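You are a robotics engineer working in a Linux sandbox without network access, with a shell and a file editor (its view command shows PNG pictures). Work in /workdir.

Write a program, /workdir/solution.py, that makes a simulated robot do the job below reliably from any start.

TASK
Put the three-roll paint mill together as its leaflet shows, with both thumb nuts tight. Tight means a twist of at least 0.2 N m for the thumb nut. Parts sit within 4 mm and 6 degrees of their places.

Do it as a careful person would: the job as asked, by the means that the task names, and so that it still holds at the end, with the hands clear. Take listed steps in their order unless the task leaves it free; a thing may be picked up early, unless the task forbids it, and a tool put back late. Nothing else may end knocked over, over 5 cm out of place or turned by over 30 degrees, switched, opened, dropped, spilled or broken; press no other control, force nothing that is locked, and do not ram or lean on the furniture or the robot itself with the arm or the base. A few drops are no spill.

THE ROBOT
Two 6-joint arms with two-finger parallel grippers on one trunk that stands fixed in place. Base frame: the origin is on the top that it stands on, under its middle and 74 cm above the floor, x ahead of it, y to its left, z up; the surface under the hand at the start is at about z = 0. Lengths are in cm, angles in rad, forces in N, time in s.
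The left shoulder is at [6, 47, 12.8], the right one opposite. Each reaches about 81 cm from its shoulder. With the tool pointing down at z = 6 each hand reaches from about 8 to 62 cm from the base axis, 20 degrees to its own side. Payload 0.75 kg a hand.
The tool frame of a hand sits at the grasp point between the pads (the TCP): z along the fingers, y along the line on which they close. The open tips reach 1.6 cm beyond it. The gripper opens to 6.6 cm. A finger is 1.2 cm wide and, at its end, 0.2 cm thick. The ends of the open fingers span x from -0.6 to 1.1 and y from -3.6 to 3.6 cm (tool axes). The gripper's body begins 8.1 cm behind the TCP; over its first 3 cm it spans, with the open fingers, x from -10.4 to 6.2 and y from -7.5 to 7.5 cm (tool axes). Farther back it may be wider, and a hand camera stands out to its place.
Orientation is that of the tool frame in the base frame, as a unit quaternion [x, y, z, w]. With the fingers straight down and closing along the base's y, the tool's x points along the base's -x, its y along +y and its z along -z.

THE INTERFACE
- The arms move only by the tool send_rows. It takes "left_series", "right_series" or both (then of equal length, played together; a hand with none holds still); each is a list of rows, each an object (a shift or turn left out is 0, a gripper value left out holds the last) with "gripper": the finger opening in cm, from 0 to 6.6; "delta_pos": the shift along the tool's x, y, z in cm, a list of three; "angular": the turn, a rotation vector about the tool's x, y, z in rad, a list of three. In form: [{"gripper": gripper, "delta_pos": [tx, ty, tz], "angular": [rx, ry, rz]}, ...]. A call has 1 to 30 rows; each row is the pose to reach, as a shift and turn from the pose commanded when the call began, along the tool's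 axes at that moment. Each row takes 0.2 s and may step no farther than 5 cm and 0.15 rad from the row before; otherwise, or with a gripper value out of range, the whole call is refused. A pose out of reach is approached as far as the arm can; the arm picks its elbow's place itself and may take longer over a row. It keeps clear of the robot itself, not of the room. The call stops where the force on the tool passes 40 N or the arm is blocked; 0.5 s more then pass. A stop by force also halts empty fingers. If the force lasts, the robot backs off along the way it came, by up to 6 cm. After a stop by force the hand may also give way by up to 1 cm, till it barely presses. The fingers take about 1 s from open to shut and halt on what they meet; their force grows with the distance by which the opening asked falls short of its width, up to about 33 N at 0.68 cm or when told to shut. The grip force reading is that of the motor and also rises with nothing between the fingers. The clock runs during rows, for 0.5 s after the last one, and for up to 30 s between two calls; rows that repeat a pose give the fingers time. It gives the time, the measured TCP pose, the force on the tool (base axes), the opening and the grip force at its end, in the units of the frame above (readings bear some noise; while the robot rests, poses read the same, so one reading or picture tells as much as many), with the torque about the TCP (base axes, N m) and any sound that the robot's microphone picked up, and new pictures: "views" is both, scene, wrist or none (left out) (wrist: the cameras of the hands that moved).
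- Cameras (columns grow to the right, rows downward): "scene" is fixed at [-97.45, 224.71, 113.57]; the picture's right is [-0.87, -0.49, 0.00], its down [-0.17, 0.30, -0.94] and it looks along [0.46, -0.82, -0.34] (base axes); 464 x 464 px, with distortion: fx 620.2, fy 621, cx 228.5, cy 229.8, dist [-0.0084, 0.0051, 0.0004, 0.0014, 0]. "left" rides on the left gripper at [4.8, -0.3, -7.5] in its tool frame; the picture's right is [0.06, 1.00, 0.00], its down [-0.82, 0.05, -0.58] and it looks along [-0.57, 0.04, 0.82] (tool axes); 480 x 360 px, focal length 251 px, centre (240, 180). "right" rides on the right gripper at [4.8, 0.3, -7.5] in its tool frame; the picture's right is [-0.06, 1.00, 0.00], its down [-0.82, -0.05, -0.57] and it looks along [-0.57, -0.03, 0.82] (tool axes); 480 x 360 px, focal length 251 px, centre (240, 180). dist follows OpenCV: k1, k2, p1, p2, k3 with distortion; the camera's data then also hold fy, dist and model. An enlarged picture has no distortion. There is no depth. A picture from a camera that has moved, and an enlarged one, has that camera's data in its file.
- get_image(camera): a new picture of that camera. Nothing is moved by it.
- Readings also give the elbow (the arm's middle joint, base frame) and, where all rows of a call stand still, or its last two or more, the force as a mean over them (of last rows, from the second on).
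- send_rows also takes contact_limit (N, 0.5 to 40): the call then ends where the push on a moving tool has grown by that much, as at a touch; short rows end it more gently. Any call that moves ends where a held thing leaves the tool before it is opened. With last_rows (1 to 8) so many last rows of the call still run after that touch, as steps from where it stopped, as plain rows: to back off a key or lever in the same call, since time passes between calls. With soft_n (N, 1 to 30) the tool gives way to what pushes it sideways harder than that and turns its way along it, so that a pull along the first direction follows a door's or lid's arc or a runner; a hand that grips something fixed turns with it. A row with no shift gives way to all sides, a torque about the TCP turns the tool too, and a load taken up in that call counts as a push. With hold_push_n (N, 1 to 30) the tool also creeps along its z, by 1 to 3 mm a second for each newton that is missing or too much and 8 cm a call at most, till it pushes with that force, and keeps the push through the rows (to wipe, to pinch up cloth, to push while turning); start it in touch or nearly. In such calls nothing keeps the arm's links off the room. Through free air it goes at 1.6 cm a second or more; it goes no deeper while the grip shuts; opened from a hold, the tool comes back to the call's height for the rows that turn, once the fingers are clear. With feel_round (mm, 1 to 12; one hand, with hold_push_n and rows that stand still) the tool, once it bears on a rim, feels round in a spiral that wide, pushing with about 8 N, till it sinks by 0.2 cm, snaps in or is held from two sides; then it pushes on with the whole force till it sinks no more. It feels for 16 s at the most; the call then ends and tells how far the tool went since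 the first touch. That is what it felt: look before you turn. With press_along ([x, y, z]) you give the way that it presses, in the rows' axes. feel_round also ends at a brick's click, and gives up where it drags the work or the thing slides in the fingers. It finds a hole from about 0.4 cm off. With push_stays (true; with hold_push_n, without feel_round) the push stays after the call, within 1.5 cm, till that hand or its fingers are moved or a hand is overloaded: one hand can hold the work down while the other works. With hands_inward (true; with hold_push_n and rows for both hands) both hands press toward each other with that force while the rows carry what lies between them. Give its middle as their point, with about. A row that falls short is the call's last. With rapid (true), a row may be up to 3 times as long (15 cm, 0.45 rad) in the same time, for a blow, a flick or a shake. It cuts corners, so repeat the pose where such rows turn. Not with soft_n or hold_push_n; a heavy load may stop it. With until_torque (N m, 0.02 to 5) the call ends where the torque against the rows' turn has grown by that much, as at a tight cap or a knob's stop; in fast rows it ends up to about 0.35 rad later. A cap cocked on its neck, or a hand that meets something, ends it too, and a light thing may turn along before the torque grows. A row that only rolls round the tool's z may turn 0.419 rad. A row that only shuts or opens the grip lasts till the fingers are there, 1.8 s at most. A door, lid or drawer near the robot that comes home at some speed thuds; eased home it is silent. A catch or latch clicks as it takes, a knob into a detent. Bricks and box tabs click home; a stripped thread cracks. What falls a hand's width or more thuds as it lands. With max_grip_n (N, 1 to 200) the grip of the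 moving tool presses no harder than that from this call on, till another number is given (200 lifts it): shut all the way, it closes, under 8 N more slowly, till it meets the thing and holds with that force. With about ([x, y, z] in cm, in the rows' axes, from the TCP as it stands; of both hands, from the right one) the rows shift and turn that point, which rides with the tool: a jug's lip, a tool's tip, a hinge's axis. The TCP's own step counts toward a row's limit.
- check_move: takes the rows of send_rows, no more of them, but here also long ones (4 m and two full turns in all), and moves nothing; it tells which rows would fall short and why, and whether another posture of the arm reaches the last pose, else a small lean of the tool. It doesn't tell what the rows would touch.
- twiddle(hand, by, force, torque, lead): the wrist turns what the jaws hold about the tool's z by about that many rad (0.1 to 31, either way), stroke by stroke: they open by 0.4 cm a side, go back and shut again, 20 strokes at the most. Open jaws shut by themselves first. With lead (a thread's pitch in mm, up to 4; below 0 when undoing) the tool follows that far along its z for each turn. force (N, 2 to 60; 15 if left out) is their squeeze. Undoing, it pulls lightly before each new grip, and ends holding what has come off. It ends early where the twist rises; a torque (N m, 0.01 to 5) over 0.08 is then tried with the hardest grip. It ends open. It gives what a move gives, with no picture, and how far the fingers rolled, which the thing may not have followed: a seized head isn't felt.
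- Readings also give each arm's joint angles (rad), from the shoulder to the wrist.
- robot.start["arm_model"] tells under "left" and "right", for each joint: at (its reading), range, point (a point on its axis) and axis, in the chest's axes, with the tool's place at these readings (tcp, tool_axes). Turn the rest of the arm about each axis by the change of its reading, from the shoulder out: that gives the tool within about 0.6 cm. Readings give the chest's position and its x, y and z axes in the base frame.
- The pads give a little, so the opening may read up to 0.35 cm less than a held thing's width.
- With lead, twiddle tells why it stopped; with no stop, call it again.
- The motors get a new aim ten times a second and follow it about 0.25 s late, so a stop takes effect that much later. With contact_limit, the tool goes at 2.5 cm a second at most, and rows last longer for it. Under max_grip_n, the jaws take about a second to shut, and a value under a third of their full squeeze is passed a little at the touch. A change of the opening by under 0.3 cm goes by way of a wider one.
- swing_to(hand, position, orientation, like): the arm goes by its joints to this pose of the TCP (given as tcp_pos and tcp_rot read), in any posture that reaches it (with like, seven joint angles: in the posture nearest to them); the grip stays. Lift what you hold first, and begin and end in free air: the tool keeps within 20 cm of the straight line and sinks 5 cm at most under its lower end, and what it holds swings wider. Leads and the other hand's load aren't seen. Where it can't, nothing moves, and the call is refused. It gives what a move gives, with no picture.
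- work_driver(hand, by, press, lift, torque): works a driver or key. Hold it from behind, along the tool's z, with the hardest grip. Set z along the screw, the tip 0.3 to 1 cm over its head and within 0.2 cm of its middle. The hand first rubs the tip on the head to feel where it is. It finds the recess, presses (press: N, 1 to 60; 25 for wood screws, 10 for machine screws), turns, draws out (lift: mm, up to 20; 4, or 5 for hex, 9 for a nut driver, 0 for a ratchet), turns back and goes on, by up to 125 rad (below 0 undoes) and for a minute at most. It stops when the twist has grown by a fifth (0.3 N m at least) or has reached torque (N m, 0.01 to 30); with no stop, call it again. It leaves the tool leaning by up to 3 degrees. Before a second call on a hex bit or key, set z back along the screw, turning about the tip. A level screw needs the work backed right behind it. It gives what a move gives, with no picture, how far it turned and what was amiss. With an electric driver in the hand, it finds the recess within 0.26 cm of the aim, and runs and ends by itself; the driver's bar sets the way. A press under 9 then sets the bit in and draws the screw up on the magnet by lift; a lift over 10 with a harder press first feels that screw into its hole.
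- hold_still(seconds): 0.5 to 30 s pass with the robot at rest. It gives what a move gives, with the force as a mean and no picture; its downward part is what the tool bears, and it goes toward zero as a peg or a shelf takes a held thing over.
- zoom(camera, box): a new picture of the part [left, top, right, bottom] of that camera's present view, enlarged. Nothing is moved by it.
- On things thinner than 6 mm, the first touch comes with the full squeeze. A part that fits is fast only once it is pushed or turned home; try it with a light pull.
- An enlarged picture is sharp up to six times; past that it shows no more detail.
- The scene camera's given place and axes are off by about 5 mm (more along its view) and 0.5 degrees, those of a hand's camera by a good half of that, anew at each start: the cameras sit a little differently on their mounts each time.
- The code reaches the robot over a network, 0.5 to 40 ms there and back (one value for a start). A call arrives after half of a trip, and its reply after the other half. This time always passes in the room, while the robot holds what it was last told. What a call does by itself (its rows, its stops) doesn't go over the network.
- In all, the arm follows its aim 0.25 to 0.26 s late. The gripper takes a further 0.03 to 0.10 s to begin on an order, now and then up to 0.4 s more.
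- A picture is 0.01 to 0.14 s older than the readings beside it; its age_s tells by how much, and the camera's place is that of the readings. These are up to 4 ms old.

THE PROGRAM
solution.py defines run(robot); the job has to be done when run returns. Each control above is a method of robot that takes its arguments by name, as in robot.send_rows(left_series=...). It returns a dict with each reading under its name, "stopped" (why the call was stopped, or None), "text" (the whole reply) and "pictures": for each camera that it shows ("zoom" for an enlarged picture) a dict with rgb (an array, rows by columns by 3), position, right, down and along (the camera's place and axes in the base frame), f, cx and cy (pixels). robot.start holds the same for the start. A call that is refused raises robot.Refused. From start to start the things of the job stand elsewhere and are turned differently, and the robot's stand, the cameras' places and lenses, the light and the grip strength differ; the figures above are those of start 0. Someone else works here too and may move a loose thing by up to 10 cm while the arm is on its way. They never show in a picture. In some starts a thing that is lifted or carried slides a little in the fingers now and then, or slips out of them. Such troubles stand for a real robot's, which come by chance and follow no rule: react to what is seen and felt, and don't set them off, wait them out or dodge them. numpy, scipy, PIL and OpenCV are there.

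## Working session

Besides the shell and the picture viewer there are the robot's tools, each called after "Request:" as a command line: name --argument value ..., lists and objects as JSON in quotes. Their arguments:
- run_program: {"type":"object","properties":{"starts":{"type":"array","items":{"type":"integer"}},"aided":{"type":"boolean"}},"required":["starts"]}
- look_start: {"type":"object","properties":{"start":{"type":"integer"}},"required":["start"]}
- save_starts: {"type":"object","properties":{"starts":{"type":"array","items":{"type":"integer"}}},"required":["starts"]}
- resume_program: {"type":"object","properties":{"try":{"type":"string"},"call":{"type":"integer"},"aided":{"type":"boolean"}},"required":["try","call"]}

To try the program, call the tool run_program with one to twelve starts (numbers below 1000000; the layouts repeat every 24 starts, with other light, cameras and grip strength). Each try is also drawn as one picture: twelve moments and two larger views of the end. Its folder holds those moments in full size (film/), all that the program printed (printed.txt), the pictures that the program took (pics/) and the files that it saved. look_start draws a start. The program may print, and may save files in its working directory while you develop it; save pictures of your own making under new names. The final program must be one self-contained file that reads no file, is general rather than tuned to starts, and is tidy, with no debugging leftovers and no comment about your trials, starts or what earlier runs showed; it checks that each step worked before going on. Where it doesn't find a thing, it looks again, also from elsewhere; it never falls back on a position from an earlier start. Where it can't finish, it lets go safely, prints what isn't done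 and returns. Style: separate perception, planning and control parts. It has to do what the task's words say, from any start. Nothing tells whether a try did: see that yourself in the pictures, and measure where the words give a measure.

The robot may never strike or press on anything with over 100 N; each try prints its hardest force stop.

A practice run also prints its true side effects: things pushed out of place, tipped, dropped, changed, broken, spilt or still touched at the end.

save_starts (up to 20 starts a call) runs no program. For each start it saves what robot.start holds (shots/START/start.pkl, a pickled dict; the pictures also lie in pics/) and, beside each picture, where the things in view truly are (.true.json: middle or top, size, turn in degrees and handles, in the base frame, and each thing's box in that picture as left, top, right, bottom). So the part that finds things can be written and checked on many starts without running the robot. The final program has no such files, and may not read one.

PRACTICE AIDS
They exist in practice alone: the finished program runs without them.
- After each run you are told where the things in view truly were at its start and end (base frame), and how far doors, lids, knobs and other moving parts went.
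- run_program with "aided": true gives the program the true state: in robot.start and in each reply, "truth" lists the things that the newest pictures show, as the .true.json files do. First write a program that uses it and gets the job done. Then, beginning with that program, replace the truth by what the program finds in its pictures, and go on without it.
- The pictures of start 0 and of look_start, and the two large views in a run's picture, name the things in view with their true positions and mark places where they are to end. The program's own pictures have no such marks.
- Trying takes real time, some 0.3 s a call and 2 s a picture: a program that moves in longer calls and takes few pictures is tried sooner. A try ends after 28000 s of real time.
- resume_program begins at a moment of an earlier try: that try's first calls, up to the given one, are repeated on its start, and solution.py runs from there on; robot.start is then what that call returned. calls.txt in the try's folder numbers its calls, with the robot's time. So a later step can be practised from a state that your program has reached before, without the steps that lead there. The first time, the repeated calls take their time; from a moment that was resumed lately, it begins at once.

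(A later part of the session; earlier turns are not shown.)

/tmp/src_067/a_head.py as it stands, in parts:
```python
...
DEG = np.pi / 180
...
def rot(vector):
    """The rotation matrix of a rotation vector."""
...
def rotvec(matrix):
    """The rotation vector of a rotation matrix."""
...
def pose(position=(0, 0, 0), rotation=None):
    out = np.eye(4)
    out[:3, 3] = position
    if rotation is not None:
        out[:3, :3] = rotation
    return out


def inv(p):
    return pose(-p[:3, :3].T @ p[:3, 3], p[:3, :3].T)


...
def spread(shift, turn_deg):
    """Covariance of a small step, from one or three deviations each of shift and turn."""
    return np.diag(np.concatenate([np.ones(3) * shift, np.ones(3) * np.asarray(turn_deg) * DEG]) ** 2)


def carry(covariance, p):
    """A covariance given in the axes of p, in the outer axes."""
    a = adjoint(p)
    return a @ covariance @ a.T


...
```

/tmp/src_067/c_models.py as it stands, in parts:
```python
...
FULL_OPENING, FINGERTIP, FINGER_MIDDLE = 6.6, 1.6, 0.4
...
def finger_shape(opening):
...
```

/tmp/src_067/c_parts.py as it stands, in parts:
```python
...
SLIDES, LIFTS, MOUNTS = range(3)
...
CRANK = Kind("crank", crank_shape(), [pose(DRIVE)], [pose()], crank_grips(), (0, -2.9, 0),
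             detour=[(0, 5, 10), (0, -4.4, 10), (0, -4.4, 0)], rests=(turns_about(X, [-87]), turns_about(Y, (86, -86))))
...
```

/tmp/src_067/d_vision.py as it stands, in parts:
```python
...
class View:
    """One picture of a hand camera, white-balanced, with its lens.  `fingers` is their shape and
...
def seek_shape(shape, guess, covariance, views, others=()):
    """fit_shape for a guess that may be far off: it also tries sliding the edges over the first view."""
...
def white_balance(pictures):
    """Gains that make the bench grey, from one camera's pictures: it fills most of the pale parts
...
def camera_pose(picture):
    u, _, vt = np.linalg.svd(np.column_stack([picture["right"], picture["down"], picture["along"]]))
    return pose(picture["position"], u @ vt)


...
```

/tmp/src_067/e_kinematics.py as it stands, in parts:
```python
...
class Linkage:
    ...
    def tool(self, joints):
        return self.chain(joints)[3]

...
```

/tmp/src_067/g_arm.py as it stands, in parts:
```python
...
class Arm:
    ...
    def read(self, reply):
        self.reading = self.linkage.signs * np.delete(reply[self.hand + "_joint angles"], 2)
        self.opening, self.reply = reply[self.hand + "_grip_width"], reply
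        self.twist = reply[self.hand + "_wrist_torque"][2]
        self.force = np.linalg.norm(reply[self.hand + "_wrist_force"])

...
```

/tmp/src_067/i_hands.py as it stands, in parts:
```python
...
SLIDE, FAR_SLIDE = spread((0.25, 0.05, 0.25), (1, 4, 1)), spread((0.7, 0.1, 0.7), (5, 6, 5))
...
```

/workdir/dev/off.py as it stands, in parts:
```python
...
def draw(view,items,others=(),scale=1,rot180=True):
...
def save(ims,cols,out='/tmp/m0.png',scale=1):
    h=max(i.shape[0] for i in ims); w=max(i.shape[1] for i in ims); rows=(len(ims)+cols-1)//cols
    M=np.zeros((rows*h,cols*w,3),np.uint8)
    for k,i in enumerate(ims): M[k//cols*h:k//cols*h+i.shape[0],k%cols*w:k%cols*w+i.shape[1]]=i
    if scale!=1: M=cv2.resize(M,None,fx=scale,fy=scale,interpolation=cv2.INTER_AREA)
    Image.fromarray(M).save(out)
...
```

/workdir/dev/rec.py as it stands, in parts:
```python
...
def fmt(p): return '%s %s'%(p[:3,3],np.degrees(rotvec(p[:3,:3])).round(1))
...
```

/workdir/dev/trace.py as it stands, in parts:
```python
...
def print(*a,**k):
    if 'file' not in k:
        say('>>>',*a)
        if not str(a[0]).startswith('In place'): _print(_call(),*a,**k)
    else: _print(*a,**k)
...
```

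```bash
cd /workdir; cat dev/off.py; cat dev/x_skew.py; cat dev/res.py; sed -n '/^class Calibration/,/^class Sight/p' solution.py; nproc
```

```text
import glob,pickle,json,sys,os,time
for _f in sorted(glob.glob('/workdir/src/*.py'))+['/workdir/dev/rec.py']: exec(compile(open(_f).read(),_f,'exec'))
from PIL import Image
class Run:
    def __init__(s,name):
        s.dir=f"/workdir/runs/{name}"; s.log,s.notes=pickle.load(open(s.dir+'/log.pkl','rb'))
        s.files=sorted(glob.glob(s.dir+'/pics/*.png'),key=lambda f:int(os.path.basename(f).split('_')[0]))
        s.files=s.files[len(s.log[0][2]['pictures']):]
        s.index={}; k=0
        for i,(n,kw,r) in enumerate(s.log):
            if i==0: continue
            for c in sorted(r['pictures']): s.index[i,c]=s.files[k] if k<len(s.files) else None; k+=1
    def pic(s,i):
        c,p=list(s.log[i][2]['pictures'].items())[0]; return dict(p,rgb=np.array(Image.open(s.index[i,c]).convert('RGB')))
    def reply(s,i):
        r=dict(s.log[i][2]); r['pictures']={c:dict(p,rgb=np.array(Image.open(s.index[i,c] if i else f'{s.dir}/pics/000_{c}.png').convert('RGB'))) for c,p in r['pictures'].items()}; return r
    def truth(s,i,name): return [(t['centre'],t['yaw'],t['tilt']) for t in s.log[i][2].get('truth') or [] if name in t['name']]
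def draw(view,items,others=(),scale=1,rot180=True):
    im=np.clip(view.raw,0,255).astype(np.uint8)
    if scale!=1: im=cv2.resize(im,None,fx=scale,fy=scale,interpolation=cv2.INTER_CUBIC)
    for k,(shape,place) in enumerate(items):
        e=Edges(shape,place,view,list(others)+[x for j,x in enumerate(items) if j!=k])
        if not len(e): continue
        e.search(3)
        ok=((e.quality>0.3)&(np.abs(e.offsets)<1.3)).any(1)
        for p,o in zip(e.pixels,ok):
            cv2.circle(im,tuple(int(round(v)) for v in ((p+0.5)*scale-0.5)*8),8,(0,255,0) if o else (255,0,0),-1,cv2.LINE_AA,3)
    return np.ascontiguousarray(im[::-1,::-1]) if rot180 else im
def save(ims,cols,out='/tmp/m0.png',scale=1):
    h=max(i.shape[0] for i in ims); w=max(i.shape[1] for i in ims); rows=(len(ims)+cols-1)//cols
    M=np.zeros((rows*h,cols*w,3),np.uint8)
    for k,i in enumerate(ims): M[k//cols*h:k//cols*h+i.shape[0],k%cols*w:k%cols*w+i.shape[1]]=i
    if scale!=1: M=cv2.resize(M,None,fx=scale,fy=scale,interpolation=cv2.INTER_AREA)
    Image.fromarray(M).save(out)
def show(R,calls,cols=3,scale=1):
    ims=[]
    for i in calls:
        im=np.ascontiguousarray(R.pic(i)['rgb'][::-1,::-1]); cv2.putText(im,str(i),(5,20),0,0.7,(255,0,0),2); ims.append(im)
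    save(ims,cols,scale=scale)
KINDS={k.name:k for k in LEAFLET_ORDER}
class Fake: Refused=KeyError
def offline(path):
    d=pickle.load(open('/workdir/runs/'+path+'.pkl','rb')); robot=Fake(); robot.start=d['start']; c=Job(robot); w=c.world
    c.calibration.state,c.calibration.covariance=d['state'],d['cov']; w.frame_found=True; w.fixtures={s:p for s,p in ((POST,d['post']),(LEAFLET,d['leaf']),(RACK,d.get('rack'))) if p is not None}; w.clutter=Clutter.__new__(Clutter); w.clutter.__dict__=d['clutter']; w.clutter.field=w.clutter.field if d.get('v2') else w.clutter.distances(w.clutter.field<0)
    for n,p,s in d['things']:
        t=Thing(KINDS[n],p); t.seat=s; w.things.append(t)
    for a,(sl,rep,g) in zip(c.arms,d['arms']): a.slack=sl; a.read(rep); a.gains=g
    return c
def armat(R,c,i):
    hand=R.log[i][1]['camera']; arm=c.left if hand=='left' else c.right
    while hand+'_joint angles' not in R.log[i][2]: i-=1
    arm.read(R.log[i][2]); return arm
def fits(R,calls,tags=None,cols=3,base=0,scale=1):
    ims=[]; shapes={k.name:k.shape for k in LEAFLET_ORDER}; shapes.update(frame=FRAME,post=POST,rack=RACK)
    for c in calls:
        for i,t,n in R.notes:
            if t=='fit' and i+base==c and (tags is None or n['tag2'] in tags):
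                v=View(R.pic(n['call']),n['gains'],(finger_shape(round(n['opening'],1)),inv(n['mount'])))
                im=draw(v,[(shapes[n['shape']],n['place'])],[(shapes[a],p) for a,p in n['others']],scale=scale); cv2.putText(im,'%d %s'%(c,n['tag2']),(5,20),0,0.7,(255,255,0),2); ims.append(im)
    save(ims,cols)
def sight_at(R,c,i):
    arm=armat(R,c,i); F=(finger_shape(round(arm.opening,1)),inv(c.calibration.mount(arm.hand)))
    s=Sight(arm.hand,arm.reading,c.calibration,View(R.pic(i),arm.gains,F))
    if i+1<len(R.log) and R.log[i+1][0]=='zoom': s.views.append(View(R.pic(i+1),arm.gains,F))
    return s
# dev: let go of the combs inward and skewed, and measure them round the squaring
_home=Handler.push_home
def _skewed(c,arm,seat,short):
    _home(c,arm,seat,short)
    if arm.held.kind is COMB:
        s=np.sign(seat[1,3])*SKEW; stud=c.calibration.frame()@pose((STUD_X,seat[1,3],COMB_TOP))
        arm.line(stud@pose((0,-s*0.2,0),rot(-Z*s*3.0*DEG))@inv(stud)@arm.tool,pressing=True)
Handler.push_home=_skewed
SKEW=1 if np.random.default_rng().random()<0.7 else -1
say('SKEW',SKEW)
del LEAFLET_ORDER[-2:]
def _assemble(self):
    self.persist(self.prepare); self.persist(self.clear_frame)
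    while self.pending:
        self.persist(self.fill,*self.pending[0]); print("In place:",self.pending.pop(0)[0].name)
Job.assemble=_assemble
@recorded
def run(robot):
    c=restore(robot,CK); c.prepare=lambda: None; c.pending=[p for p in c.pending if not c.world.seated_at(p[1])]
    try: c.assemble()
    except Trouble as e: print('Giving up',e)
    c.wind_up()
class Calibration:
    """A Kalman filter for what the readings miss: each arm's joint offsets and camera mount, and
    the place of the bolted frame, which is the landmark that they are learnt from."""

    OFFSET_SPREAD = np.array([1, 1, 1, 2.5, 2.5, 2.5]) * DEG
    DRIFT = 0.03 * DEG
    LOOK_NOISE = spread(0.03, 0.1)

    def __init__(self, start, hands):
        self.linkages = {hand: Linkage(start, hand) for hand in hands}
        self.first = {hand: 3 + 12 * k for k, hand in enumerate(hands)}
        self.mounts = {hand: inv(reading_pose(start, hand)) @ camera_pose(start["pictures"][hand]) for hand in hands}
        arm_spread = np.r_[self.OFFSET_SPREAD, 0.35, 0.35, 0.45, [0.3 * DEG] * 3]
        self.state = np.zeros(3 + 12 * len(hands))
        self.covariance = np.diag(np.r_[3, 3, 0.3, np.tile(arm_spread, len(hands))] ** 2)

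    def offsets(self, hand):
        return self.state[self.first[hand]:][:6]

    def mount(self, hand, state=None):
        state = self.state if state is None else state
        return self.mounts[hand] @ to_pose(state[self.first[hand] + 6:][:6])

    def camera(self, hand, reading, state=None):
        state = self.state if state is None else state
        return self.linkages[hand].tool(reading + state[self.first[hand]:][:6]) @ self.mount(hand, state)

    def frame(self, state=None):
        x, y, yaw = (self.state if state is None else state)[:3]
        return pose((x, y, 0), rot(Z * yaw))

    def place_frame(self, frame):
        self.state[:3] = frame[0, 3], frame[1, 3], heading(frame)

    def loosen(self, hand, amount):
        """Allow for a change of the offsets, as a new load or posture brings it."""
        index = self.first[hand] + np.arange(6)
        self.covariance[index, index] += np.square(amount)

    def expect(self, sighting):
        """A pose that depends on the state, its derivative and its covariance."""
        middle = sighting(self.state)
        slope = np.column_stack([to_step(inv(middle) @ sighting(self.state + 1e-5 * unit_step)) / 1e-5
                                 for unit_step in np.eye(len(self.state))])
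        return middle, slope, slope @ self.covariance @ slope.T + carry(self.LOOK_NOISE, inv(middle))

    def learn(self, sighting, fit):
        """Take in a fit of such a pose that had the expected one as its prior."""
        prior = self.state.copy()
        for _ in range(3):
            middle, slope, doubt = self.expect(sighting)
            gain = self.covariance @ slope.T @ np.linalg.inv(doubt)
            self.state = prior + gain @ (to_step(inv(middle) @ fit.place) + slope @ (self.state - prior))
        values, vectors = np.linalg.eigh(self.covariance - gain @ (doubt - fit.covariance) @ gain.T)
        self.covariance = vectors * np.maximum(values, 1e-10) @ vectors.T


def reading_pose(reply, hand):
    return pose(reply[hand + "_tcp_pos"], Rotation.from_quat(reply[hand + "_tcp_rot"]).as_matrix())


# ======================================================================================
# Planning: what stands where, and ways round it
# ======================================================================================


class Thing:
    """A part: loose at `place`, in the mill at `seat` (in the mill's axes), or in a hand.  Once it has
    been handled, it may lie in any way."""

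    def __init__(self, kind, place, handled=False):
        self.kind, self.place, self.seat, self.held, self.handled = kind, place, None, False, handled
        self.doubt = PATTERNS[kind].doubt

    @property
    def centre(self):
        return apply(self.place, self.kind.shape.centre)


class World:
    """What is known of the bench."""

    def __init__(self, calibration):
        self.calibration, self.things = calibration, []
        self.frame_found, self.fixtures, self.clutter, self.tries = False, {}, None, []
        self.robot = [(TRUNK, pose())] + [(ARM_BASE, pose(k.shoulder)) for k in calibration.linkages.values()]

    def place_of(self, thing):
        return thing.place if thing.seat is None else self.calibration.frame() @ thing.seat

    def grounded(self, kind, place):
        """A part's pose, raised if it would be sunk in the bench or in the frame's foot."""
        points = apply(inv(self.calibration.frame()) @ place, kind.points)
        foot = FRAME.solids[0].corners
        over_foot = ((points > foot.min(0) + 0.5) & (points < foot.max(0) - 0.5))[:, :2].all(1)
        return shifted(place, max(0, (over_foot * foot[:, 2].max() - points[:, 2]).max()) * Z)

    def tried(self, arm, tool):
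        """How often an arm has tried to take or put a part with its tool about there."""
        return sum(other is arm and np.less(gap(tool, place), (2.0, 0.3)).all() for other, place in self.tries)

    def loose(self, kind=None):
        return [t for t in self.things if t.seat is None and not t.held and kind in (None, t.kind)]

    def seated_at(self, seat):
        return next((t for t in self.things if t.seat is not None and gap(t.seat, seat)[0] < 0.5), None)

    def scene(self, without=()):
        """The shapes and poses of all known things that are not in a hand."""
        scene = [(t.kind.shape, self.place_of(t)) for t in self.things if not t.held and t not in without]
        fixed = [(FRAME, self.calibration.frame())] * self.frame_found + list(self.fixtures.items())
        return scene + [(shape, place) for shape, place in fixed if shape not in without] + self.robot

    def obstacles(self, without=()):
        """The scene and the walls.  Till the leaflet is found, all of the bench's rear is avoided."""
        rear = [] if LEAFLET in self.fixtures else [(LEAFLET, pose((46, y, 0))) for y in (-21, 21)]
        return self.scene(without) + rear + [(WALLS, self.calibration.frame())] * self.frame_found


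class Room:
    """Tells how much room one arm has, with the other arm at `beside`, or else parked."""

    LINK_RADII = np.array([4.0, 4.0, 4.5, 6.0] + [4.0] * 8)
    FOOT_GUARD = 13.0  # the robot lets no hand come nearer than this to the foot of an arm
    FAR = 4.0

    def __init__(self, world, arm, opening=None, load=None, without=(), beside=None, berth=0.0):
        """load is the points of a held part, in the tool's axes; berth is added round the gripper's body."""
        self.linkage, self.clutter = arm.linkage, world.clutter
        self.obstacles = [(shape, inv(place), apply(place, shape.centre)) for shape, place in world.obstacles(without)]
        self.hand = hand_points(round(arm.opening if opening is None else opening, 1))
        self.points = self.hand if load is None else np.vstack([self.hand, load])
        self.radii = berth * (self.points[:, 2] < -7)
        self.feet = np.array([[*one.linkage.shoulder[:2], 2.0] for one in (arm, arm.other)])
        _, _, wrist, tool = chain = arm.other.linkage.chain(arm.other.parking if beside is None else beside)
        self.other = np.vstack([self.link_points(arm.other.linkage, *chain[:3]),
                                apply(tool, HAND_BODY.corners), np.linspace(wrist, tool[:3, 3], 5)])

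    @staticmethod
    def link_points(linkage, corner, elbow, wrist):
        return np.vstack([np.linspace(linkage.shoulder, corner, 7)[3:], np.linspace(elbow, wrist, 8)])

    def __call__(self, joints):
        corner, elbow, wrist, tool = self.linkage.chain(joints)
        links, carried = self.link_points(self.linkage, corner, elbow, wrist), apply(tool, self.points)
        room = min(cdist(carried, links[:4]).min() - self.LINK_RADII[0],
                   cdist(carried[:len(self.hand)], self.feet).min() - self.FOOT_GUARD)
        return min(room, self.around(np.vstack([carried, links]), np.r_[self.radii, self.LINK_RADII]))

    def of_hand(self, tool):
        return self.around(apply(tool, self.points), self.radii)

    def around(self, points, radius):
        """The room round some balls."""
        room = min(self.FAR, points[:, 2].min(), (cdist(points, self.other).min(1) - radius).min() - self.LINK_RADII[0])
        for shape, inward, centre in self.obstacles:
            near = np.flatnonzero(((points - centre) ** 2).sum(1) < (shape.radius + radius + room) ** 2)
            if len(near):
                distance = shape.distance(apply(inward, points[near]), radius[near] + room)
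                room = min(room, (distance - radius[near]).min())
        return room if self.clutter is None else min(room, (self.clutter.distance(points) - radius).min())


JOINT_REACH = np.array([55, 55, 45, 20, 20, 12])


def joint_distance(a, b):
    """About how far a point of the arm moves at most between two joint vectors."""
    return np.linalg.norm((b - a) * JOINT_REACH, axis=-1)


def joint_line(a, b, stride):
    """Joint vectors from a (left out) to b, a stride apart at most."""
    return np.linspace(a, b, 1 + max(1, int(np.ceil(joint_distance(a, b) / stride))))[1:]


def grow_trees(start, goal, allowed, draws):
    """A path of allowed joint vectors, from two trees that grow toward the draws and each other, or None."""
    def grow(tree, aim, most):
        path = min(tree, key=lambda path: joint_distance(path[-1], aim))
        for joints in joint_line(path[-1], aim, 1.5)[:most]:
            if not allowed(joints):
                break
            path = path + [joints]
        tree.append(path)
        return path

    trees = [[start]], [[goal]]
    for turn, draw in enumerate(draws):
        first = grow(trees[turn % 2], draw, 10)
        second = grow(trees[1 - turn % 2], first[-1], None)
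        if joint_distance(first[-1], second[-1]) < 1e-6:
            return second + first[::-1] if turn % 2 else first + second[::-1]
    return None


def plan_route(room, start, goal):
    """Waypoints from start to goal in joint space, with as wide a berth as can be found, or None."""
< truncated lines 286-1158 >
...unit(way), short, rubs)
                self.fit_held(arm, SLIDE / 4)
                left, across, angle = self.misfit(kind, arm.tool @ arm.in_hand, seat)
                if angle < 4 * DEG:
                    break
                arm.line(shifted(aim, (left + 0.3) * unit(way)) @ inv(arm.in_hand))
            if left < kind.fall + 0.4 and across < 0.6 and angle < 6 * DEG:
                return
            arm.line(shifted(arm.tool, way - left * unit(way)), stride=0.8)
            arm.settle(shifted(aim, way) @ inv(arm.in_hand), 0.2)
            self.review(arm, SLIDE)
        raise Trouble("the %s does not go into its place" % kind.name)

    def is_in(self, kind, place, seat, above):
        left, across, angle = self.misfit(kind, place, seat)
        return -0.35 < left < 0.35 + above and across < 0.4 and angle < 5 * DEG + 0.1 * above

    def sits(self, thing, above=0.0):
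        """Look whether a part that was let go is in its seat, or at most so far above it."""
        middle = apply(self.world.place_of(thing), thing.kind.shape.centre)
        arm = nearest(self.arms, middle)
        for spin in (0, 1.3, -1.3):
            if self.visit(arm, middle, 20, spin):
                self.fit_frame(arm, arm.look(), 0.3)
                place = self.measure(arm, thing, spread((0.3, 0.3, 0.3 + above / 2), 3))
                if place is not None:
                    thing.place = place
                    if self.is_in(thing.kind, place, thing.seat, above):
                        return True
        return False


# ======================================================================================
# Control: the thumb nuts
# ======================================================================================

SWING = 2.62  # how far the wrist rolls to either side in a stroke
NUT_RUN = 0.9  # how far a nut runs down its stud
TIGHT, WRIST_FRICTION = 0.21, 0.07  # N m
ON_NUT = pose(rotation=DOWN) @ pose((-FINGER_MIDDLE, 0, -FINGERTIP))


class Fitter(Handler):
    """Also starts the nuts on their studs, and clamps the combs with them."""

    def over_stud(self, seat, height, aside=(0, 0)):
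        return self.calibration.frame() @ pose(seat[:3, 3] + (*aside, height))

    def stroke(self, arm, axis, hold, roll, **options):
        """Turn the hand, which is at `hold` in these axes, about their z till the wrist has this roll."""
        angles = np.linspace(arm.joints[5], roll, 2 + int(abs(roll - arm.joints[5]) / 0.12))[1:]
        return arm.follow([plan_twist(arm.linkage, axis, hold, angle) for angle in angles], **options)

    def start_nut(self, arm, seat):
        """Press the held nut on its stud and turn it, till a light pull shows that the thread has taken."""
        for aside in [(0, 0), (0, 0.22), (0, -0.22), (0.22, 0), (-0.22, 0), (0, 0.42), (0, -0.42)]:
            self.stroke(arm, self.over_stud(seat, 2.2), inv(arm.in_hand), -SWING)
            self.review(arm, SLIDE / 4)
            hold = inv(arm.in_hand)
            arm.settle(arm.linkage.tool(plan_twist(arm.linkage, self.over_stud(seat, 1.4, aside), hold, -SWING)), 0.1)
            for height, roll in ((0.8, -SWING), (0.2, -SWING), (0.4, SWING)):
                self.stroke(arm, self.over_stud(seat, height, aside), hold, roll, pressing=True)
            low = arm.tool
            if self.pull(arm, 0.9) < 0.42:
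                arm.line(low, pressing=True)
                return
        raise Trouble("the thumb nut does not take on its stud")

    def pull(self, arm, height):
        """Pull the held nut up.  Returns how far it comes, which is less than the fingers do if they slide."""
        low, before = arm.tool, arm.tool @ arm.in_hand
        arm.line(shifted(low, height * Z), pressing=True)
        self.check_hold(arm)
        if (arm.tool - low)[2, 3] > 0.3:
            self.fit_held(arm, SLIDE / 2)
        return (arm.tool @ arm.in_hand - before)[2, 3]

    def square_comb(self, seat):
        """Pinch the comb under a nut together with its cheek, which is as wide, so that the two are flush.
        The hopper's holes only fit the pins of combs that are clamped like that."""
        side, frame = np.sign(seat[1, 3]), self.calibration.frame()
        spot = (PITCH / 2 + 0.65 * side, COMB_Y * side, CHEEK_TOP)  # between two rolls, and off the large gear
        arm, opening = nearest(self.arms, apply(frame, spot)), COMB_WIDTH + 1.2
        self.park(arm.other)
        joints = self.joints_at(arm, *(frame @ pinch(spot, Y * way, -Z, 0.45 - HOVER, 0).tool for way in (1, -1)))
        tool = inv(frame) @ arm.linkage.tool(joints) @ pose(HOVER * Z)
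        self.go(arm, joints)
        self.fit_frame(arm, arm.look(), 0.3)
        arm.settle(self.calibration.frame() @ tool @ pose(-RETREAT * Z), 0.2, opening=opening)
        self.fit_frame(arm, arm.look(), 0.3)
        self.reach_in(arm, self.calibration.frame() @ tool, COMB, 0.3)
        with arm.squeezing(COMB_WIDTH, COMB.name, opening):
            arm.grip(0)  # time for the arm to give way sideways
        self.withdraw(arm)

    def tighten(self, seat):
        """Run the nut on a stud down stroke by stroke, till it bears the twist asked for."""
        arm = nearest(self.arms, self.over_stud(seat, 0)[:3, 3])
        self.park(arm.other)
        self.go(arm, plan_twist(arm.linkage, self.over_stud(seat, 5), ON_NUT, -SWING))
        self.fit_frame(arm, arm.look(), 0.3)
        start = arm.linkage.tool(plan_twist(arm.linkage, self.over_stud(seat, 0.8), ON_NUT, -SWING))
        arm.settle(shifted(start, 2.5 * Z), 0.2, opening=5.0)
        needed = itertools.chain([1.3 * TIGHT, 1.15 * TIGHT], itertools.repeat(TIGHT))  # a margin, if it can be had
        for _ in range(14):
            arm.settle(start, 0.2, 3)
            with arm.squeezing(NUT_WIDTH, NUT.name, 5.0):
                tight = self.run_down(arm, seat) and self.tightness(arm) > next(needed)
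            if tight:
                self.withdraw(arm)
                return
            self.stroke(arm, self.over_stud(seat, 0.9), ON_NUT, -SWING)
        raise Trouble("the thumb nut does not get tight")

    def run_down(self, arm, seat):
        """Turn the gripped nut by one stroke, unless its twist rises before.  Returns whether it does."""
        return any(self.stroke(arm, self.over_stud(seat, 0.6), ON_NUT, roll, pressing=True, until_torque=0.15)
                   or arm.twist > TIGHT for roll in np.linspace(-SWING, SWING - 0.2, 4)[1:])

    def tightness(self, arm):
        """Turn on in small steps, till the nut is well past tight or the fingers have slid from one of
        its flats to the next.  Returns the twist that it bore twice, less the wrist's friction."""
        twists = [0, 0]
        while twists[-2] < 1.5 * TIGHT and len(twists) < 18 and arm.joints[5] < SWING:
            arm.send([{"angular": [0, 0, 0.05]}] * 3)
            twists = sorted(twists + [arm.twist - WRIST_FRICTION])
        return twists[-2]


# ======================================================================================
# Control: the leaflet's steps
# ======================================================================================


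class Job(Fitter):
    """Works through the leaflet, and takes a step up anew when it has gone wrong."""

    ATTEMPTS = 12

    def __init__(self, robot):
        super().__init__(robot)
        self.pending = [(kind, seat) for kind in LEAFLET_ORDER for seat in kind.seats]
        self.troubles = Trouble, robot.Refused, ValueError  # the last from a fit that has nothing to go by
        self.spins = itertools.cycle((1.2, -1.2, 0, 0.6, -0.6))  # so that each search has other views

    def prepare(self):
        sights = self.calibrate(self.right) + self.calibrate(self.left)
        self.survey(sights + self.scan())

    def pick_part(self, kind, seat):
        """The loose part of a kind that lies handiest; if none is known, the bench is searched again."""
        if not self.world.loose(kind):
            self.survey(self.scan(next(self.spins)), handled=True)
        if not self.world.loose(kind):
            raise Trouble("no %s is to be seen" % kind.name)
        goal = (self.calibration.frame() @ seat)[:3, 3]
        return min(self.world.loose(kind), key=lambda thing: np.linalg.norm(thing.centre - goal))

    def relay(self, thing, seat, limit=np.inf):
        """Move a loose part to a handier place, if that costs less than the limit.  Returns whether it did."""
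        transfer = plan_move(self.world, self.arms, thing, seat, limit)
        if transfer:
            self.take(thing, transfer.take)
            (self.slide if transfer.sliding else self.set_down)(transfer.take.arm, transfer.place)
        return bool(transfer)

    def make_way(self, thing, seat, cost):
        """Move a part whose take is cramped, or else the neighbour that is in the way, if that is better
        than a take of this cost.  Returns whether something was moved."""
        if self.relay(thing, seat, CRAMPED):
            return True
        other = hindrance(self.world, self.arms, thing)
        if other:
            self.locate(other)
        return other and self.relay(other, other.kind.seats[0], CRAMPED) or self.relay(thing, seat, cost)

    def take_out(self, thing):
        """Move a loose part till a look shows that it is out of the frame."""
        for _ in range(4):
            self.locate(thing)
            if not on_frame(self.world, thing):
                return
            if not self.relay(thing, thing.kind.seats[0]):
                break
        raise Trouble("the %s does not come out of the frame" % thing.kind.name)

    def clear_frame(self):
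        """Find all rolls, and take out what lies in the frame before they shut it in."""
        for kind in ROLLS:
            self.pick_part(kind, kind.seats[0])
        for thing in self.world.loose():
            if on_frame(self.world, thing) or thing.handled and thing.kind in ROLLS:
                self.take_out(thing)

    def mount(self, kind, seat):
        """Bring a part of a kind to a seat, and let go of it there."""
        thing = self.pick_part(kind, seat)
        for _ in range(5):
            self.locate(thing)
            if self.is_in(kind, thing.place, seat, NUT_RUN * (kind is NUT)):
                thing.seat = seat
                return thing
            transfer = plan_transfer(self.world, self.arms, thing, seat)
            cost = transfer.take.cost if transfer else np.inf
            if cost < CRAMPED or not self.make_way(thing, seat, cost):
                break
            transfer = None
        if transfer is None:
            raise Trouble("no hand can bring the %s to its place" % kind.name)
        arm = transfer.take.arm
        self.take(thing, transfer.take)
        self.world.tries.append((arm, self.calibration.frame() @ transfer.seat @ transfer.take.grip.tool))
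        self.bring(arm, transfer.seat)
        if kind is NUT:
            self.start_nut(arm, transfer.seat)
        else:
            self.push_home(arm, transfer.seat, transfer.short)
        thing.seat = transfer.seat
        self.let_go(arm)
        return thing

    def fill(self, kind, seat):
        """One step of the leaflet: mount a part, tighten it if it is a nut, and see that it sits."""
        thing = self.world.seated_at(seat) or self.mount(kind, seat)
        if not self.sits(thing, NUT_RUN * (kind is NUT)):
            thing.seat = None
            raise Trouble("the %s does not sit in its place" % kind.name)
        if kind is NUT:
            self.square_comb(seat)
            self.tighten(seat)
            if not self.sits(thing):
                raise Trouble("the thumb nut has not run down to its comb")

    def put_aside(self, arm):
        """Lift the held part out of wherever it is, and set it down on the bench."""
        thing, grip = arm.held, Grip(inv(arm.in_hand), arm.width)
        thing.place = arm.tool @ arm.in_hand
        if self.room(arm)(arm.joints) < 1.0:
            self.lift(arm, plan_way_out(self.world, arm, thing, grip) or [3 * Z])
        slants = [slant(thing.kind.rest_for(grip, rank) @ grip.tool) for rank in range(len(thing.kind.rests))]
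        rank = np.argmin(np.maximum(slants, 0.9 + EASE))
        transfer = plan_set_down(self.world, self.arms, thing, thing.kind.seats[0], [Take(arm, grip, 0, [], 0)], rank)
        if transfer is None:
            raise Trouble("there is no place to put the %s down" % thing.kind.name)
        self.set_down(arm, transfer.place)

    def note_loss(self, arm):
        """A part has slipped out: it is taken to lie under the hand, till a look shows where."""
        thing, place = arm.held, arm.tool @ arm.in_hand
        self.let_go(arm)
        if not on_frame(self.world, thing):
            thing.place = shifted(place, -Z * apply(place, thing.kind.points)[:, 2].min())

    def recover(self):
        """After a trouble: put down what is held, and free the hands."""
        for arm in self.arms:
            if arm.held is None:
                self.withdraw(arm)
            elif arm.holds(arm.width):
                self.put_aside(arm)
            else:
                self.note_loss(arm)

    def persist(self, step, *arguments):
        """Do a step, and after a trouble do it anew."""
        for attempt in range(self.ATTEMPTS):
            try:
                if attempt:
                    self.recover()
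                return step(*arguments)
            except self.troubles as trouble:
                print("Trouble:", trouble)
        raise Trouble("a step has failed %d times" % self.ATTEMPTS)

    def assemble(self):
        self.persist(self.prepare)
        self.persist(self.clear_frame)
        while self.pending:
            self.persist(self.fill, *self.pending[0])
            print("In place:", self.pending.pop(0)[0].name)
        for kind in (HOPPER, CHUTE):  # these only rest on their pins, so they get a last look
            self.pending = [(kind, kind.seats[0])]
            self.persist(self.fill, *self.pending[0])
        self.pending = []

    def wind_up(self):
        """Free the hands and park them.  A part that can't be put aside is lowered till it rests."""
        regardless = contextlib.suppress(*self.troubles)
        with regardless:
            self.recover()
        for arm in self.arms:
            if arm.held:
                with regardless:
                    self.lower(arm, shifted(arm.tool @ arm.in_hand, -arm.tool[2, 3] * Z))
                with regardless:
                    self.let_go(arm)
            with regardless:
                self.persist(self.park, arm)


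def run(robot):
    job = Job(robot)
    try:
        job.assemble()
    except Exception as trouble:  # whatever it is, the hands have to let go safely
        print("Giving up:", trouble)
    job.wind_up()
    missing = [kind.name for kind, _ in job.pending]
    print("Not done: " + ", ".join(missing) if missing else "The mill is put together and both nuts are tight.")
2
```

```bash
cd /workdir; cat > dev/roll_fit.py <<'E'
exec(open('/workdir/dev/off.py').read())
D='/workdir/runs/070_start5011/pics/'
def pic(n): return dict(json.load(open(D+'%s_right.json'%n)),rgb=np.array(Image.open(D+'%s_right.png'%n).convert('RGB')))
r,d,a=np.array([-0.06,1,0]),np.array([-.82,-.05,-.57]),np.array([-.57,-.03,.82])
mount=camera_pose(dict(position=[4.8,0.3,-7.5],right=r,down=d,along=a))
gains=white_balance([pic(n) for n in (810,811,822,835,842)]); print(gains)
F=(finger_shape(2.1),inv(mount)); tips=pose((FINGER_MIDDLE,0,1))
def view(n): return View(pic(n),gains,F)
shape=CRANK.shape
def fit(v,in_hand,doubt): return seek_shape(shape,inv(mount)@in_hand,carry(doubt,inv(in_hand)@tips),[v],())
v=view(835)
cands=[(fit(v,inv(g.tool),spread((0.3,0.3,0.3),(1.5,4,1.5))),g) for g in CRANK.grips if g.use==MOUNTS]
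for f,g in cands: print('%.2f %d'%(f.score,f.count),fmt(g.tool))
f,g=max(cands,key=lambda c:c[0].score); h0=mount@f.place
print('first',fmt(inv(g.tool)),'|',fmt(h0), fmt(g.tool@h0))
ims=[]
for label,doubt in (('now',SLIDE),('loose',spread((0.25,0.05,0.25),(8,4,1)))):
    h=h0
    for n in (838,842,854,857,868,872,884,887):
        v=view(n); f=fit(v,h,doubt/ (4 if n in(854,868,884) else 1))
        if f.score>0.3: h=mount@f.place
        print(label,n,'%.2f %d'%(f.score,f.count),fmt(inv(h0)@h))
        if n in (838,842,872,887): ims.append(draw(v,[(shape,f.place)],scale=3,rot180=False)[150:600,500:950])
save(ims,4)
for n in (835,838,842,857,872,887):
    v=view(n); out=[]
    for roll in range(-30,31,6):
        f=fit(v,h0@pose(rotation=rot(Y*roll*DEG)),spread((0.25,0.05,0.25),(3,4,1)))
        out.append('%d:%.0f(%.2f,%d)'%(roll,np.degrees(rotvec((inv(h0)@mount@f.place)[:3,:3])[1]),f.score,f.count))
    print(n,*out)
E
time python3 dev/roll_fit.py
```

```text
[1.08 0.99 0.95]
0.64 87 [ 0.  -0.6  1. ] [ 127.3 -127.3    0. ]
0.55 90 [ 0.   -0.87  1.07] [-119.3  119.3   15.7]
0.51 75 [ 0.   -0.35  0.86] [ 119.3 -119.3   15.7]
0.35 97 [ 0.   -1.62  1.06] [-104.1  104.1   37.9]
0.33 98 [ 0.   -1.76  1.  ] [-98.9  98.9  44. ]
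0.83 81 [ 0.  -1.4  1. ] [127.3 127.3   0. ]
0.58 84 [ 0.   -1.13  1.07] [119.3 119.3 -15.7]
0.80 79 [ 0.   -1.65  0.86] [-119.3 -119.3  -15.7]
0.27 55 [ 0.   -2.23  0.55] [-104.1 -104.1  -37.9]
0.22 74 [ 0.   -2.3   0.41] [-98.9 -98.9 -44. ]
first [1.4 0.  1. ] [127.3 127.3   0. ] | [ 1.72 -0.22  1.03] [-126.8 -127.4    1. ] [-0.22  0.32 -0.03] [ 0.6 -0.3 -0.3]
now 838 0.63 85 [-0.    0.05 -0.13] [ 2.9  0.  -0. ]
now 842 0.59 85 [-0.01  0.01 -0.2 ] [1.8 0.1 0. ]
now 854 0.53 84 [-0.01  0.01 -0.21] [ 1.5  0.1 -0. ]
now 857 0.54 78 [-0.01  0.1  -0.16] [-4.7  0.1  0. ]
now 868 0.40 75 [-0.01  0.09 -0.21] [-6.8  0.1 -0. ]
now 872 0.52 67 [-0.02 -0.06 -0.37] [-12.1   0.   -0.2]
now 884 0.45 68 [-0.02 -0.09 -0.4 ] [-12.6   0.   -0.1]
now 887 0.49 68 [-0.02 -0.07 -0.39] [-12.2   0.   -0.3]
loose 838 0.68 83 [-0.01  0.03 -0.16] [ 1.5  9.1 -0.1]
loose 842 0.64 74 [-0.01  0.11 -0.15] [-4.6 10.9 -0.7]
loose 854 0.52 75 [-0.01  0.11 -0.16] [-5.7 11.1 -0.7]
loose 857 0.67 72 [-0.01  0.14 -0.09] [-4.8 11.1 -0.7]
loose 868 0.43 74 [-0.01  0.11 -0.16] [-6.9 10.8 -1. ]
loose 872 0.56 73 [-0.02  0.07 -0.21] [-8.9 15.9 -0.9]
loose 884 0.49 68 [-0.03  0.08 -0.18] [-8.8 16.9 -0.8]
loose 887 0.58 69 [-0.04  0.1  -0.15] [-8.6 16.7 -0.6]
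835 -30:-30(0.38,96) -24:-24(0.39,103) -18:-18(0.38,90) -12:-11(0.50,87) -6:-1(0.78,84) 0:-0(0.82,78) 6:1(0.78,81) 12:11(0.62,77) 18:18(0.40,83) 24:24(0.41,87) 30:30(0.39,95)
838 -30:-30(0.40,107) -24:-24(0.41,103) -18:-18(0.44,93) -12:-8(0.61,89) -6:-8(0.61,89) 0:0(0.63,86) 6:6(0.64,79) 12:13(0.63,87) 18:15(0.59,90) 24:23(0.58,92) 30:30(0.48,101)
842 -30:-30(0.37,115) -24:-24(0.37,92) -18:-18(0.37,96) -12:-12(0.38,94) -6:-6(0.52,95) 0:0(0.61,87) 6:9(0.63,70) 12:11(0.66,82) 18:16(0.59,86) 24:22(0.49,103) 30:30(0.45,100)
857 -30:-30(0.38,108) -24:-25(0.37,95) -18:-18(0.37,95) -12:-12(0.38,93) -6:-6(0.52,86) 0:0(0.59,79) 6:11(0.65,83) 12:12(0.65,87) 18:16(0.61,86) 24:23(0.48,94) 30:30(0.46,100)
872 -30:-30(0.39,109) -24:-24(0.31,100) -18:-18(0.32,95) -12:-12(0.34,86) -6:-6(0.52,87) 0:0(0.53,87) 6:7(0.56,86) 12:12(0.62,78) 18:20(0.69,91) 24:22(0.68,87) 30:24(0.61,88)
887 -30:-30(0.39,108) -24:-24(0.33,99) -18:-18(0.33,90) -12:-12(0.34,86) -6:-6(0.49,86) 0:0(0.56,85) 6:6(0.59,87) 12:12(0.62,84) 18:20(0.67,93) 24:22(0.70,90) 30:24(0.62,90)
real	0m3.222s
user	0m3.242s
sys	0m0.127s
```

View /tmp/m0.png

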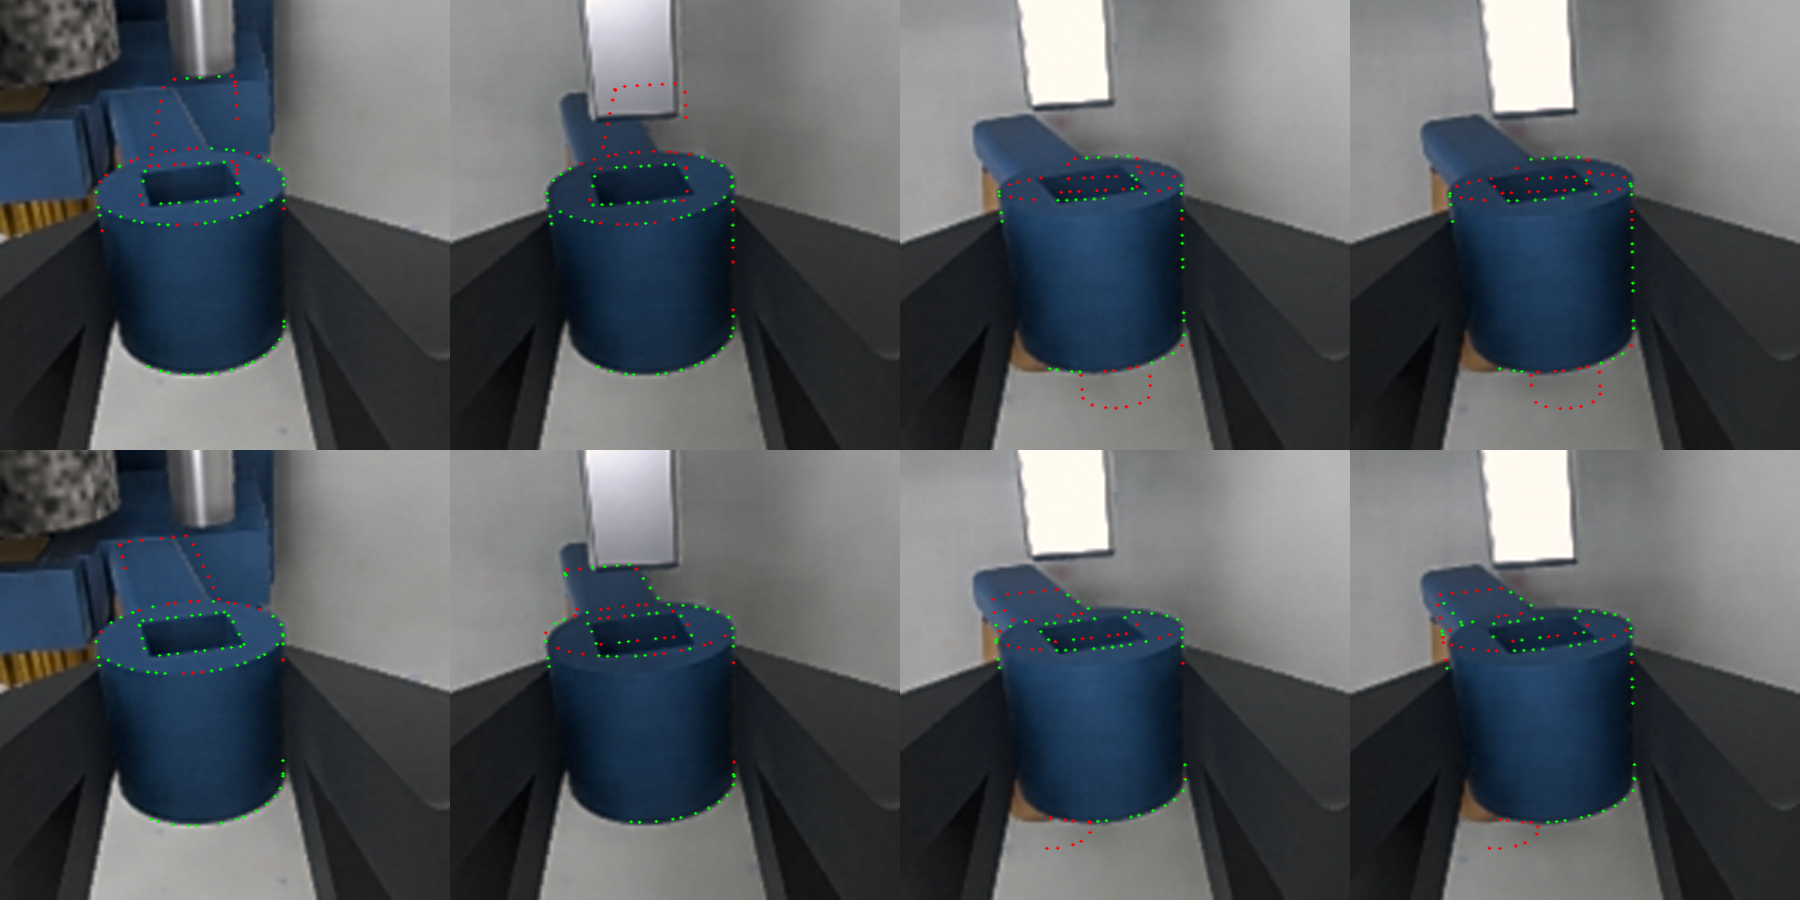

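```bash
cd /workdir; python3 - <<'E'
import json,numpy as np
from scipy.spatial.transform import Rotation as R
D='runs/070_start5011/pics/'
r,d,a=np.array([-0.06,1,0]),np.array([-.82,-.05,-.57]),np.array([-.57,-.03,.82]); M=np.column_stack([r,d,a])
for n in (825,835,838,842,854,857,868,872,884,887):
    p=json.load(open(D+'%d_right.json'%n)); C=np.column_stack([p['right'],p['down'],p['along']]); T=C@np.linalg.inv(M)
    print(n,np.round(np.array(p['position'])-T@[4.8,.3,-7.5],2),'tool z',T[:,2].round(2),'x',T[:,0].round(2))
E
grep -h -A14 "TAKE crank" runs/06[45]_*/trace.txt | grep -v "push\|measure" | cut -c1-170 | head -60; ls runs | tail -32; ls runs/065_*/ck9.pkl
```

```text
825 [ 33.5  -32.86  11.79] tool z [ 0.06 -0.05 -1.  ] x [-0.03  1.   -0.05]
835 [ 33.7  -35.85  13.2 ] tool z [ 0.06 -0.05 -1.  ] x [-0.03  1.   -0.05]
838 [41.28 -8.28 17.93] tool z [ 0.08 -0.04 -1.  ] x [-0.    1.   -0.04]
842 [ 41.37 -16.3    8.71] tool z [ 0.07 -0.06 -1.  ] x [-0.04  1.   -0.06]
854 [ 41.27 -15.65   8.35] tool z [ 0.07  0.05 -1.  ] x [-0.03  1.    0.04]
857 [ 41.37 -16.49   8.41] tool z [ 0.07  0.06 -1.  ] x [-0.04  1.    0.06]
868 [ 41.98 -15.72   8.75] tool z [ 0.08  0.07 -1.  ] x [-0.01  1.    0.07]
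872 [ 41.47 -16.66   8.48] tool z [ 0.06  0.1  -0.99] x [-0.04  0.99  0.1 ]
884 [ 41.43 -15.78   8.34] tool z [ 0.07  0.11 -0.99] x [-0.02  0.99  0.1 ]
887 [ 41.23 -16.58   8.31] tool z [ 0.07  0.11 -0.99] x [-0.04  0.99  0.11]
767 TAKE crank right slant 0 at [ 0.  -1.  -0.6] open 4.2 cost 0.7 out [[-0.0, -2.9, -0.0], [-0.0, -2.9, 5.0]]
784    held s0.81 n73 d[ 0.04 -0.05 -0.05] [ 0.4 -0.5  0.1] w 2.08 [ 32.99 -37.34   9.96] y88 true [33.4, -37.0, 10.1] y21 t90
787    held s0.72 n65 d[ 0.    0.02 -0.02] [ 0.4 -0.  -0. ] w 2.08 [ 41.24 -10.58  14.76] y89 true [41.3, -10.1, 14.8] y-108 t89
787    frame True s0.79 n130 d[0.09 0.07 0.24] [ 0.2 -0.4  0.1]
792    held s0.69 n62 d[-0.01 -0.14  0.33] [-7.   0.5  0.1] w 2.08 [ 41.17 -18.67   5.62] y89 true [41.5, -17.9, 5.7] y-34 t90
792    frame True s0.84 n79 d[-0.03 -0.08 -0.11] [-0.2  0.   0. ]
792  SEAT short 0.0 [0.7  0.42 1.47 0.   1.26 2.28]
798     rub [-0.29 -1.52  0.08] -> [-0.13 -1.78 -0.19] [7.9, 4.7, -2.7]
799    held s0.88 n38 d[ 0.    0.09 -0.19] [ 4.6 -0.  -0. ] w 2.08 [ 41.02 -17.38   4.81] y89 true [41.4, -16.8, 5.0] y88 t95
--
725 TAKE crank right slant 0 at [ 0.  -1.  -0.6] open 4.2 cost 0.7 out [[0.0, -2.9, -0.0], [0.0, -2.9, 5.0]]
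742    held s0.83 n69 d[-0.   -0.   -0.06] [ 0.3 -0.4 -0.1] w 2.09 [ 33.98 -41.47   9.98] y90 true [33.2, -42.0, 10.0] y-145 t90
745    held s0.69 n69 d[-0.    0.05 -0.01] [ 0.9 -0.1 -0.1] w 2.09 [ 42.36 -15.02  15.1 ] y89 true [41.9, -15.6, 15.1] y-103 t89
745    frame True s0.76 n148 d[0.01 0.17 0.22] [ 0.2 -0.5  0.1]
750    held s0.85 n46 d[-0.   -0.05  0.02] [-1.  0. -0.] w 2.09 [ 41.88 -22.66   5.07] y90 true [41.4, -23.0, 5.4] y-95 t89
750    frame True s0.82 n86 d[-0.06  0.01 -0.09] [-0.2 -0.   0.1]
750  SEAT short 0.0 [ 0.62  0.37  1.56 -0.01  1.23  2.18]
757     rub [-0.07 -1.6   0.14] -> [ 0.06 -1.8  -0.15] [7.8, 5.4, -3.5]
758    held s0.77 n43 d[ 0. -0.  0.] [-0.  0. -0.] w 2.09 [ 41.99 -21.57   5.05] y89 true [41.4, -21.9, 5.3] y-105 t89
--
692 TAKE crank right slant 0 at [ 0.  -1.  -0.6] open 4.2 cost 0.7 out [[0.0, -2.9, -0.0], [0.0, -2.9, 5.0]]
709    held s0.76 n73 d[ 0.01 -0.07 -0.08] [-0.  -0.1 -0. ] w 2.07 [ 34.05 -36.45   9.93] y90 true [33.3, -36.8, 9.9] y172 t90
712    held s0.62 n74 d[-0.    0.   -0.02] [0.1 0.1 0. ] w 2.07 [ 41.8  -10.05  14.82] y89 true [41.6, -10.5, 15.0] y-123 t89
712    frame True s0.65 n142 d[0.08 0.23 0.14] [ 0.3 -0.5  0.1]
717    held s0.61 n56 d[-0.   -0.12  0.32] [-6.8  0.2  0.1] w 2.07 [ 41.66 -17.87   5.55] y90 true [41.3, -18.0, 5.4] y-88 t90
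717    frame True s0.85 n80 d[ 0.19  0.04 -0.01] [-0.1  0.1 -0. ]
717  SEAT short 0.0 [ 0.71  0.43  1.44 -0.    1.26  2.27]
724     rub [ 0.03 -1.15  0.38] -> [-0.07 -1.21 -0.16] [7.5, 6.4, -4.7]
725    held s0.82 n39 d[ 0.    0.08 -0.18] [ 4.5 -0.  -0. ] w 2.07 [ 41.55 -16.07   4.86] y90 true [41.4, -16.3, 5.0] y97 t96
--
748 TAKE crank right slant 0 at [ 0.  -1.  -0.6] open 4.2 cost 0.7 out [[-0.0, -2.9, -0.0], [-0.0, -2.9, 5.0]]
767    held s0.80 n71 d[ 0.01 -0.13 -0.07] [ 0.4 -0.2 -0. ] w 2.09 [ 32.64 -37.27   9.74] y89 true [33.2, -37.0, 9.9] y174 t90
770    held s0.72 n68 d[-0.    0.   -0.01] [ 0.1 -0.1 -0.1] w 2.09 [ 41.67 -10.74  15.01] y88 true [41.9, -10.4, 15.0] y-93 t89
770    frame True s0.70 n154 d[-0.07  0.13  0.25] [ 0.2 -0.4  0.2]
775    held s0.66 n58 d[ 0.   -0.11  0.34] [-6.7  0.1  0.1] w 2.09 [ 41.28 -18.62   5.46] y89 true [41.5, -18.0, 5.4] y-62 t89
775    frame True s0.84 n84 d[ 0.06 -0.09 -0.05] [-0.1  0.1 -0.1]
775  SEAT short 0.0 [ 0.7   0.42  1.47 -0.01  1.26  2.28]
785     rub [-0.03 -1.42  0.22] -> [-0.06 -1.4  -0.1 ] [9.2, 6.6, -5.2]
786    held s0.81 n33 d[ 0.    0.08 -0.18] [ 4.  0. -0.] w 2.09 [ 41.16 -16.89   4.92] y89 true [41.4, -16.4, 5.0] y92 t96
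--
723 TAKE crank right slant 0 at [ 0.  -1.  -0.6] open 4.2 cost 0.7 out [[0.0, -2.9, -0.0], [0.0, -2.9, 5.0]]
742    held s0.78 n70 d[ 0.   -0.1  -0.06] [ 0.3 -0.   0.1] w 2.1 [ 33.33 -36.62  10.01] y90 true [33.2, -37.0, 9.9] y165 t90
745    held s0.61 n62 d[-0.02 -0.13  0.31] [-6.7  0.4  0. ] w 2.1 [ 41.74 -10.29  15.25] y90 true [41.8, -10.5, 14.8] y-104 t89
745    frame True s0.73 n143 d[0.06 0.15 0.4 ] [ 0.4 -0.6  0.2]
750    held s0.74 n51 d[ 0.01 -0.02  0.05] [-0.6 -0.1  0. ] w 2.1 [ 41.48 -17.83   5.13] y90 true [41.5, -17.9, 5.0] y85 t97
750    frame True s0.88 n97 d[0.12 0.05 0.06] [ 0.2  0.1 -0.2]
750  SEAT short 0.0 [0.67 0.39 1.54 0.09 1.14 2.19]
757     rub [ 0.07 -1.51  0.1 ] -> [ 0.03 -1.73 -0.17] [7.2, 4.8, -2.9]
758    held s0.66 n35 d[ 0.    0.09 -0.17] [ 4.2 -0.   0.1] w 2.1 [ 41.4  -16.58   4.86] y90 true [41.5, -16.7, 5.0] y89 t97
--
761 TAKE crank right slant 0 at [ 0.  -1.  -0.6] open 4.2 cost 0.7 out [[-0.0, -2.9, -0.0], [-0.0, -2.9, 5.0]]
779    held s0.76 n70 d[ 0.02 -0.08 -0.11] [ 0.3 -0.1  0.1] w 2.1 [ 33.41 -36.93   9.8 ] y89 true [33.2, -37.0, 9.9] y-133 t90
782    held s0.59 n69 d[-0.   -0.01 -0.03] [0.2 0.  0. ] w 2.1 [ 41.68 -10.3   14.84] y89 true [41.7, -10.4, 15.0] y-97 t89
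782    frame True s0.68 n136 d[0.08 0.12 0.19] [ 0.3 -0.3  0.1]
787    held s0.66 n48 d[ 0.   -0.13  0.27] [-6.5  0.1  0.1] w 2.1 [ 41.33 -18.07   5.37] y90 true [41.3, -17.9, 5.5] y-81 t89
787    frame True s0.81 n88 d[ 0.09  0.03 -0.05] [-0.2  0.1 -0. ]
787  SEAT short 0.0 [ 0.71  0.43  1.45 -0.01  1.27  2.28]
794     rub [-0.19 -1.61  0.1 ] -> [ 0.49 -2.29  0.05] [7.9, 3.4, -1.6]
796     rub [-0.48 -1.58  0.07] -> [-0.05 -1.84 -0.24] [9.8, 6.8, -3.6]
797    held s0.83 n35 d[ 0.    0.03 -0.11] [ 2.4 -0.   0. ] w 2.1 [ 41.29 -16.95   4.85] y89 true [41.4, -16.9, 5.1] y84 t93
063_start1008
063_start1009
063_start1010
063_start1011
064_start144
064_start2020
064_start2021
064_start2022
065_start2023
065_start2024
065_start2025
065_start2026
066_start3011
066_start3012
066_start3013
066_start3014
067_start1006
067_start3013
067_start4010
067_start4012
068_start5000
068_start5001
068_start5002
068_start5003
069_start5004
069_start5005
069_start5006
069_start5007
070_start5008
070_start5009
070_start5010
070_start5011
runs/065_start2023/ck9.pkl
runs/065_start2024/ck9.pkl
runs/065_start2025/ck9.pkl
runs/065_start2026/ck9.pkl
```

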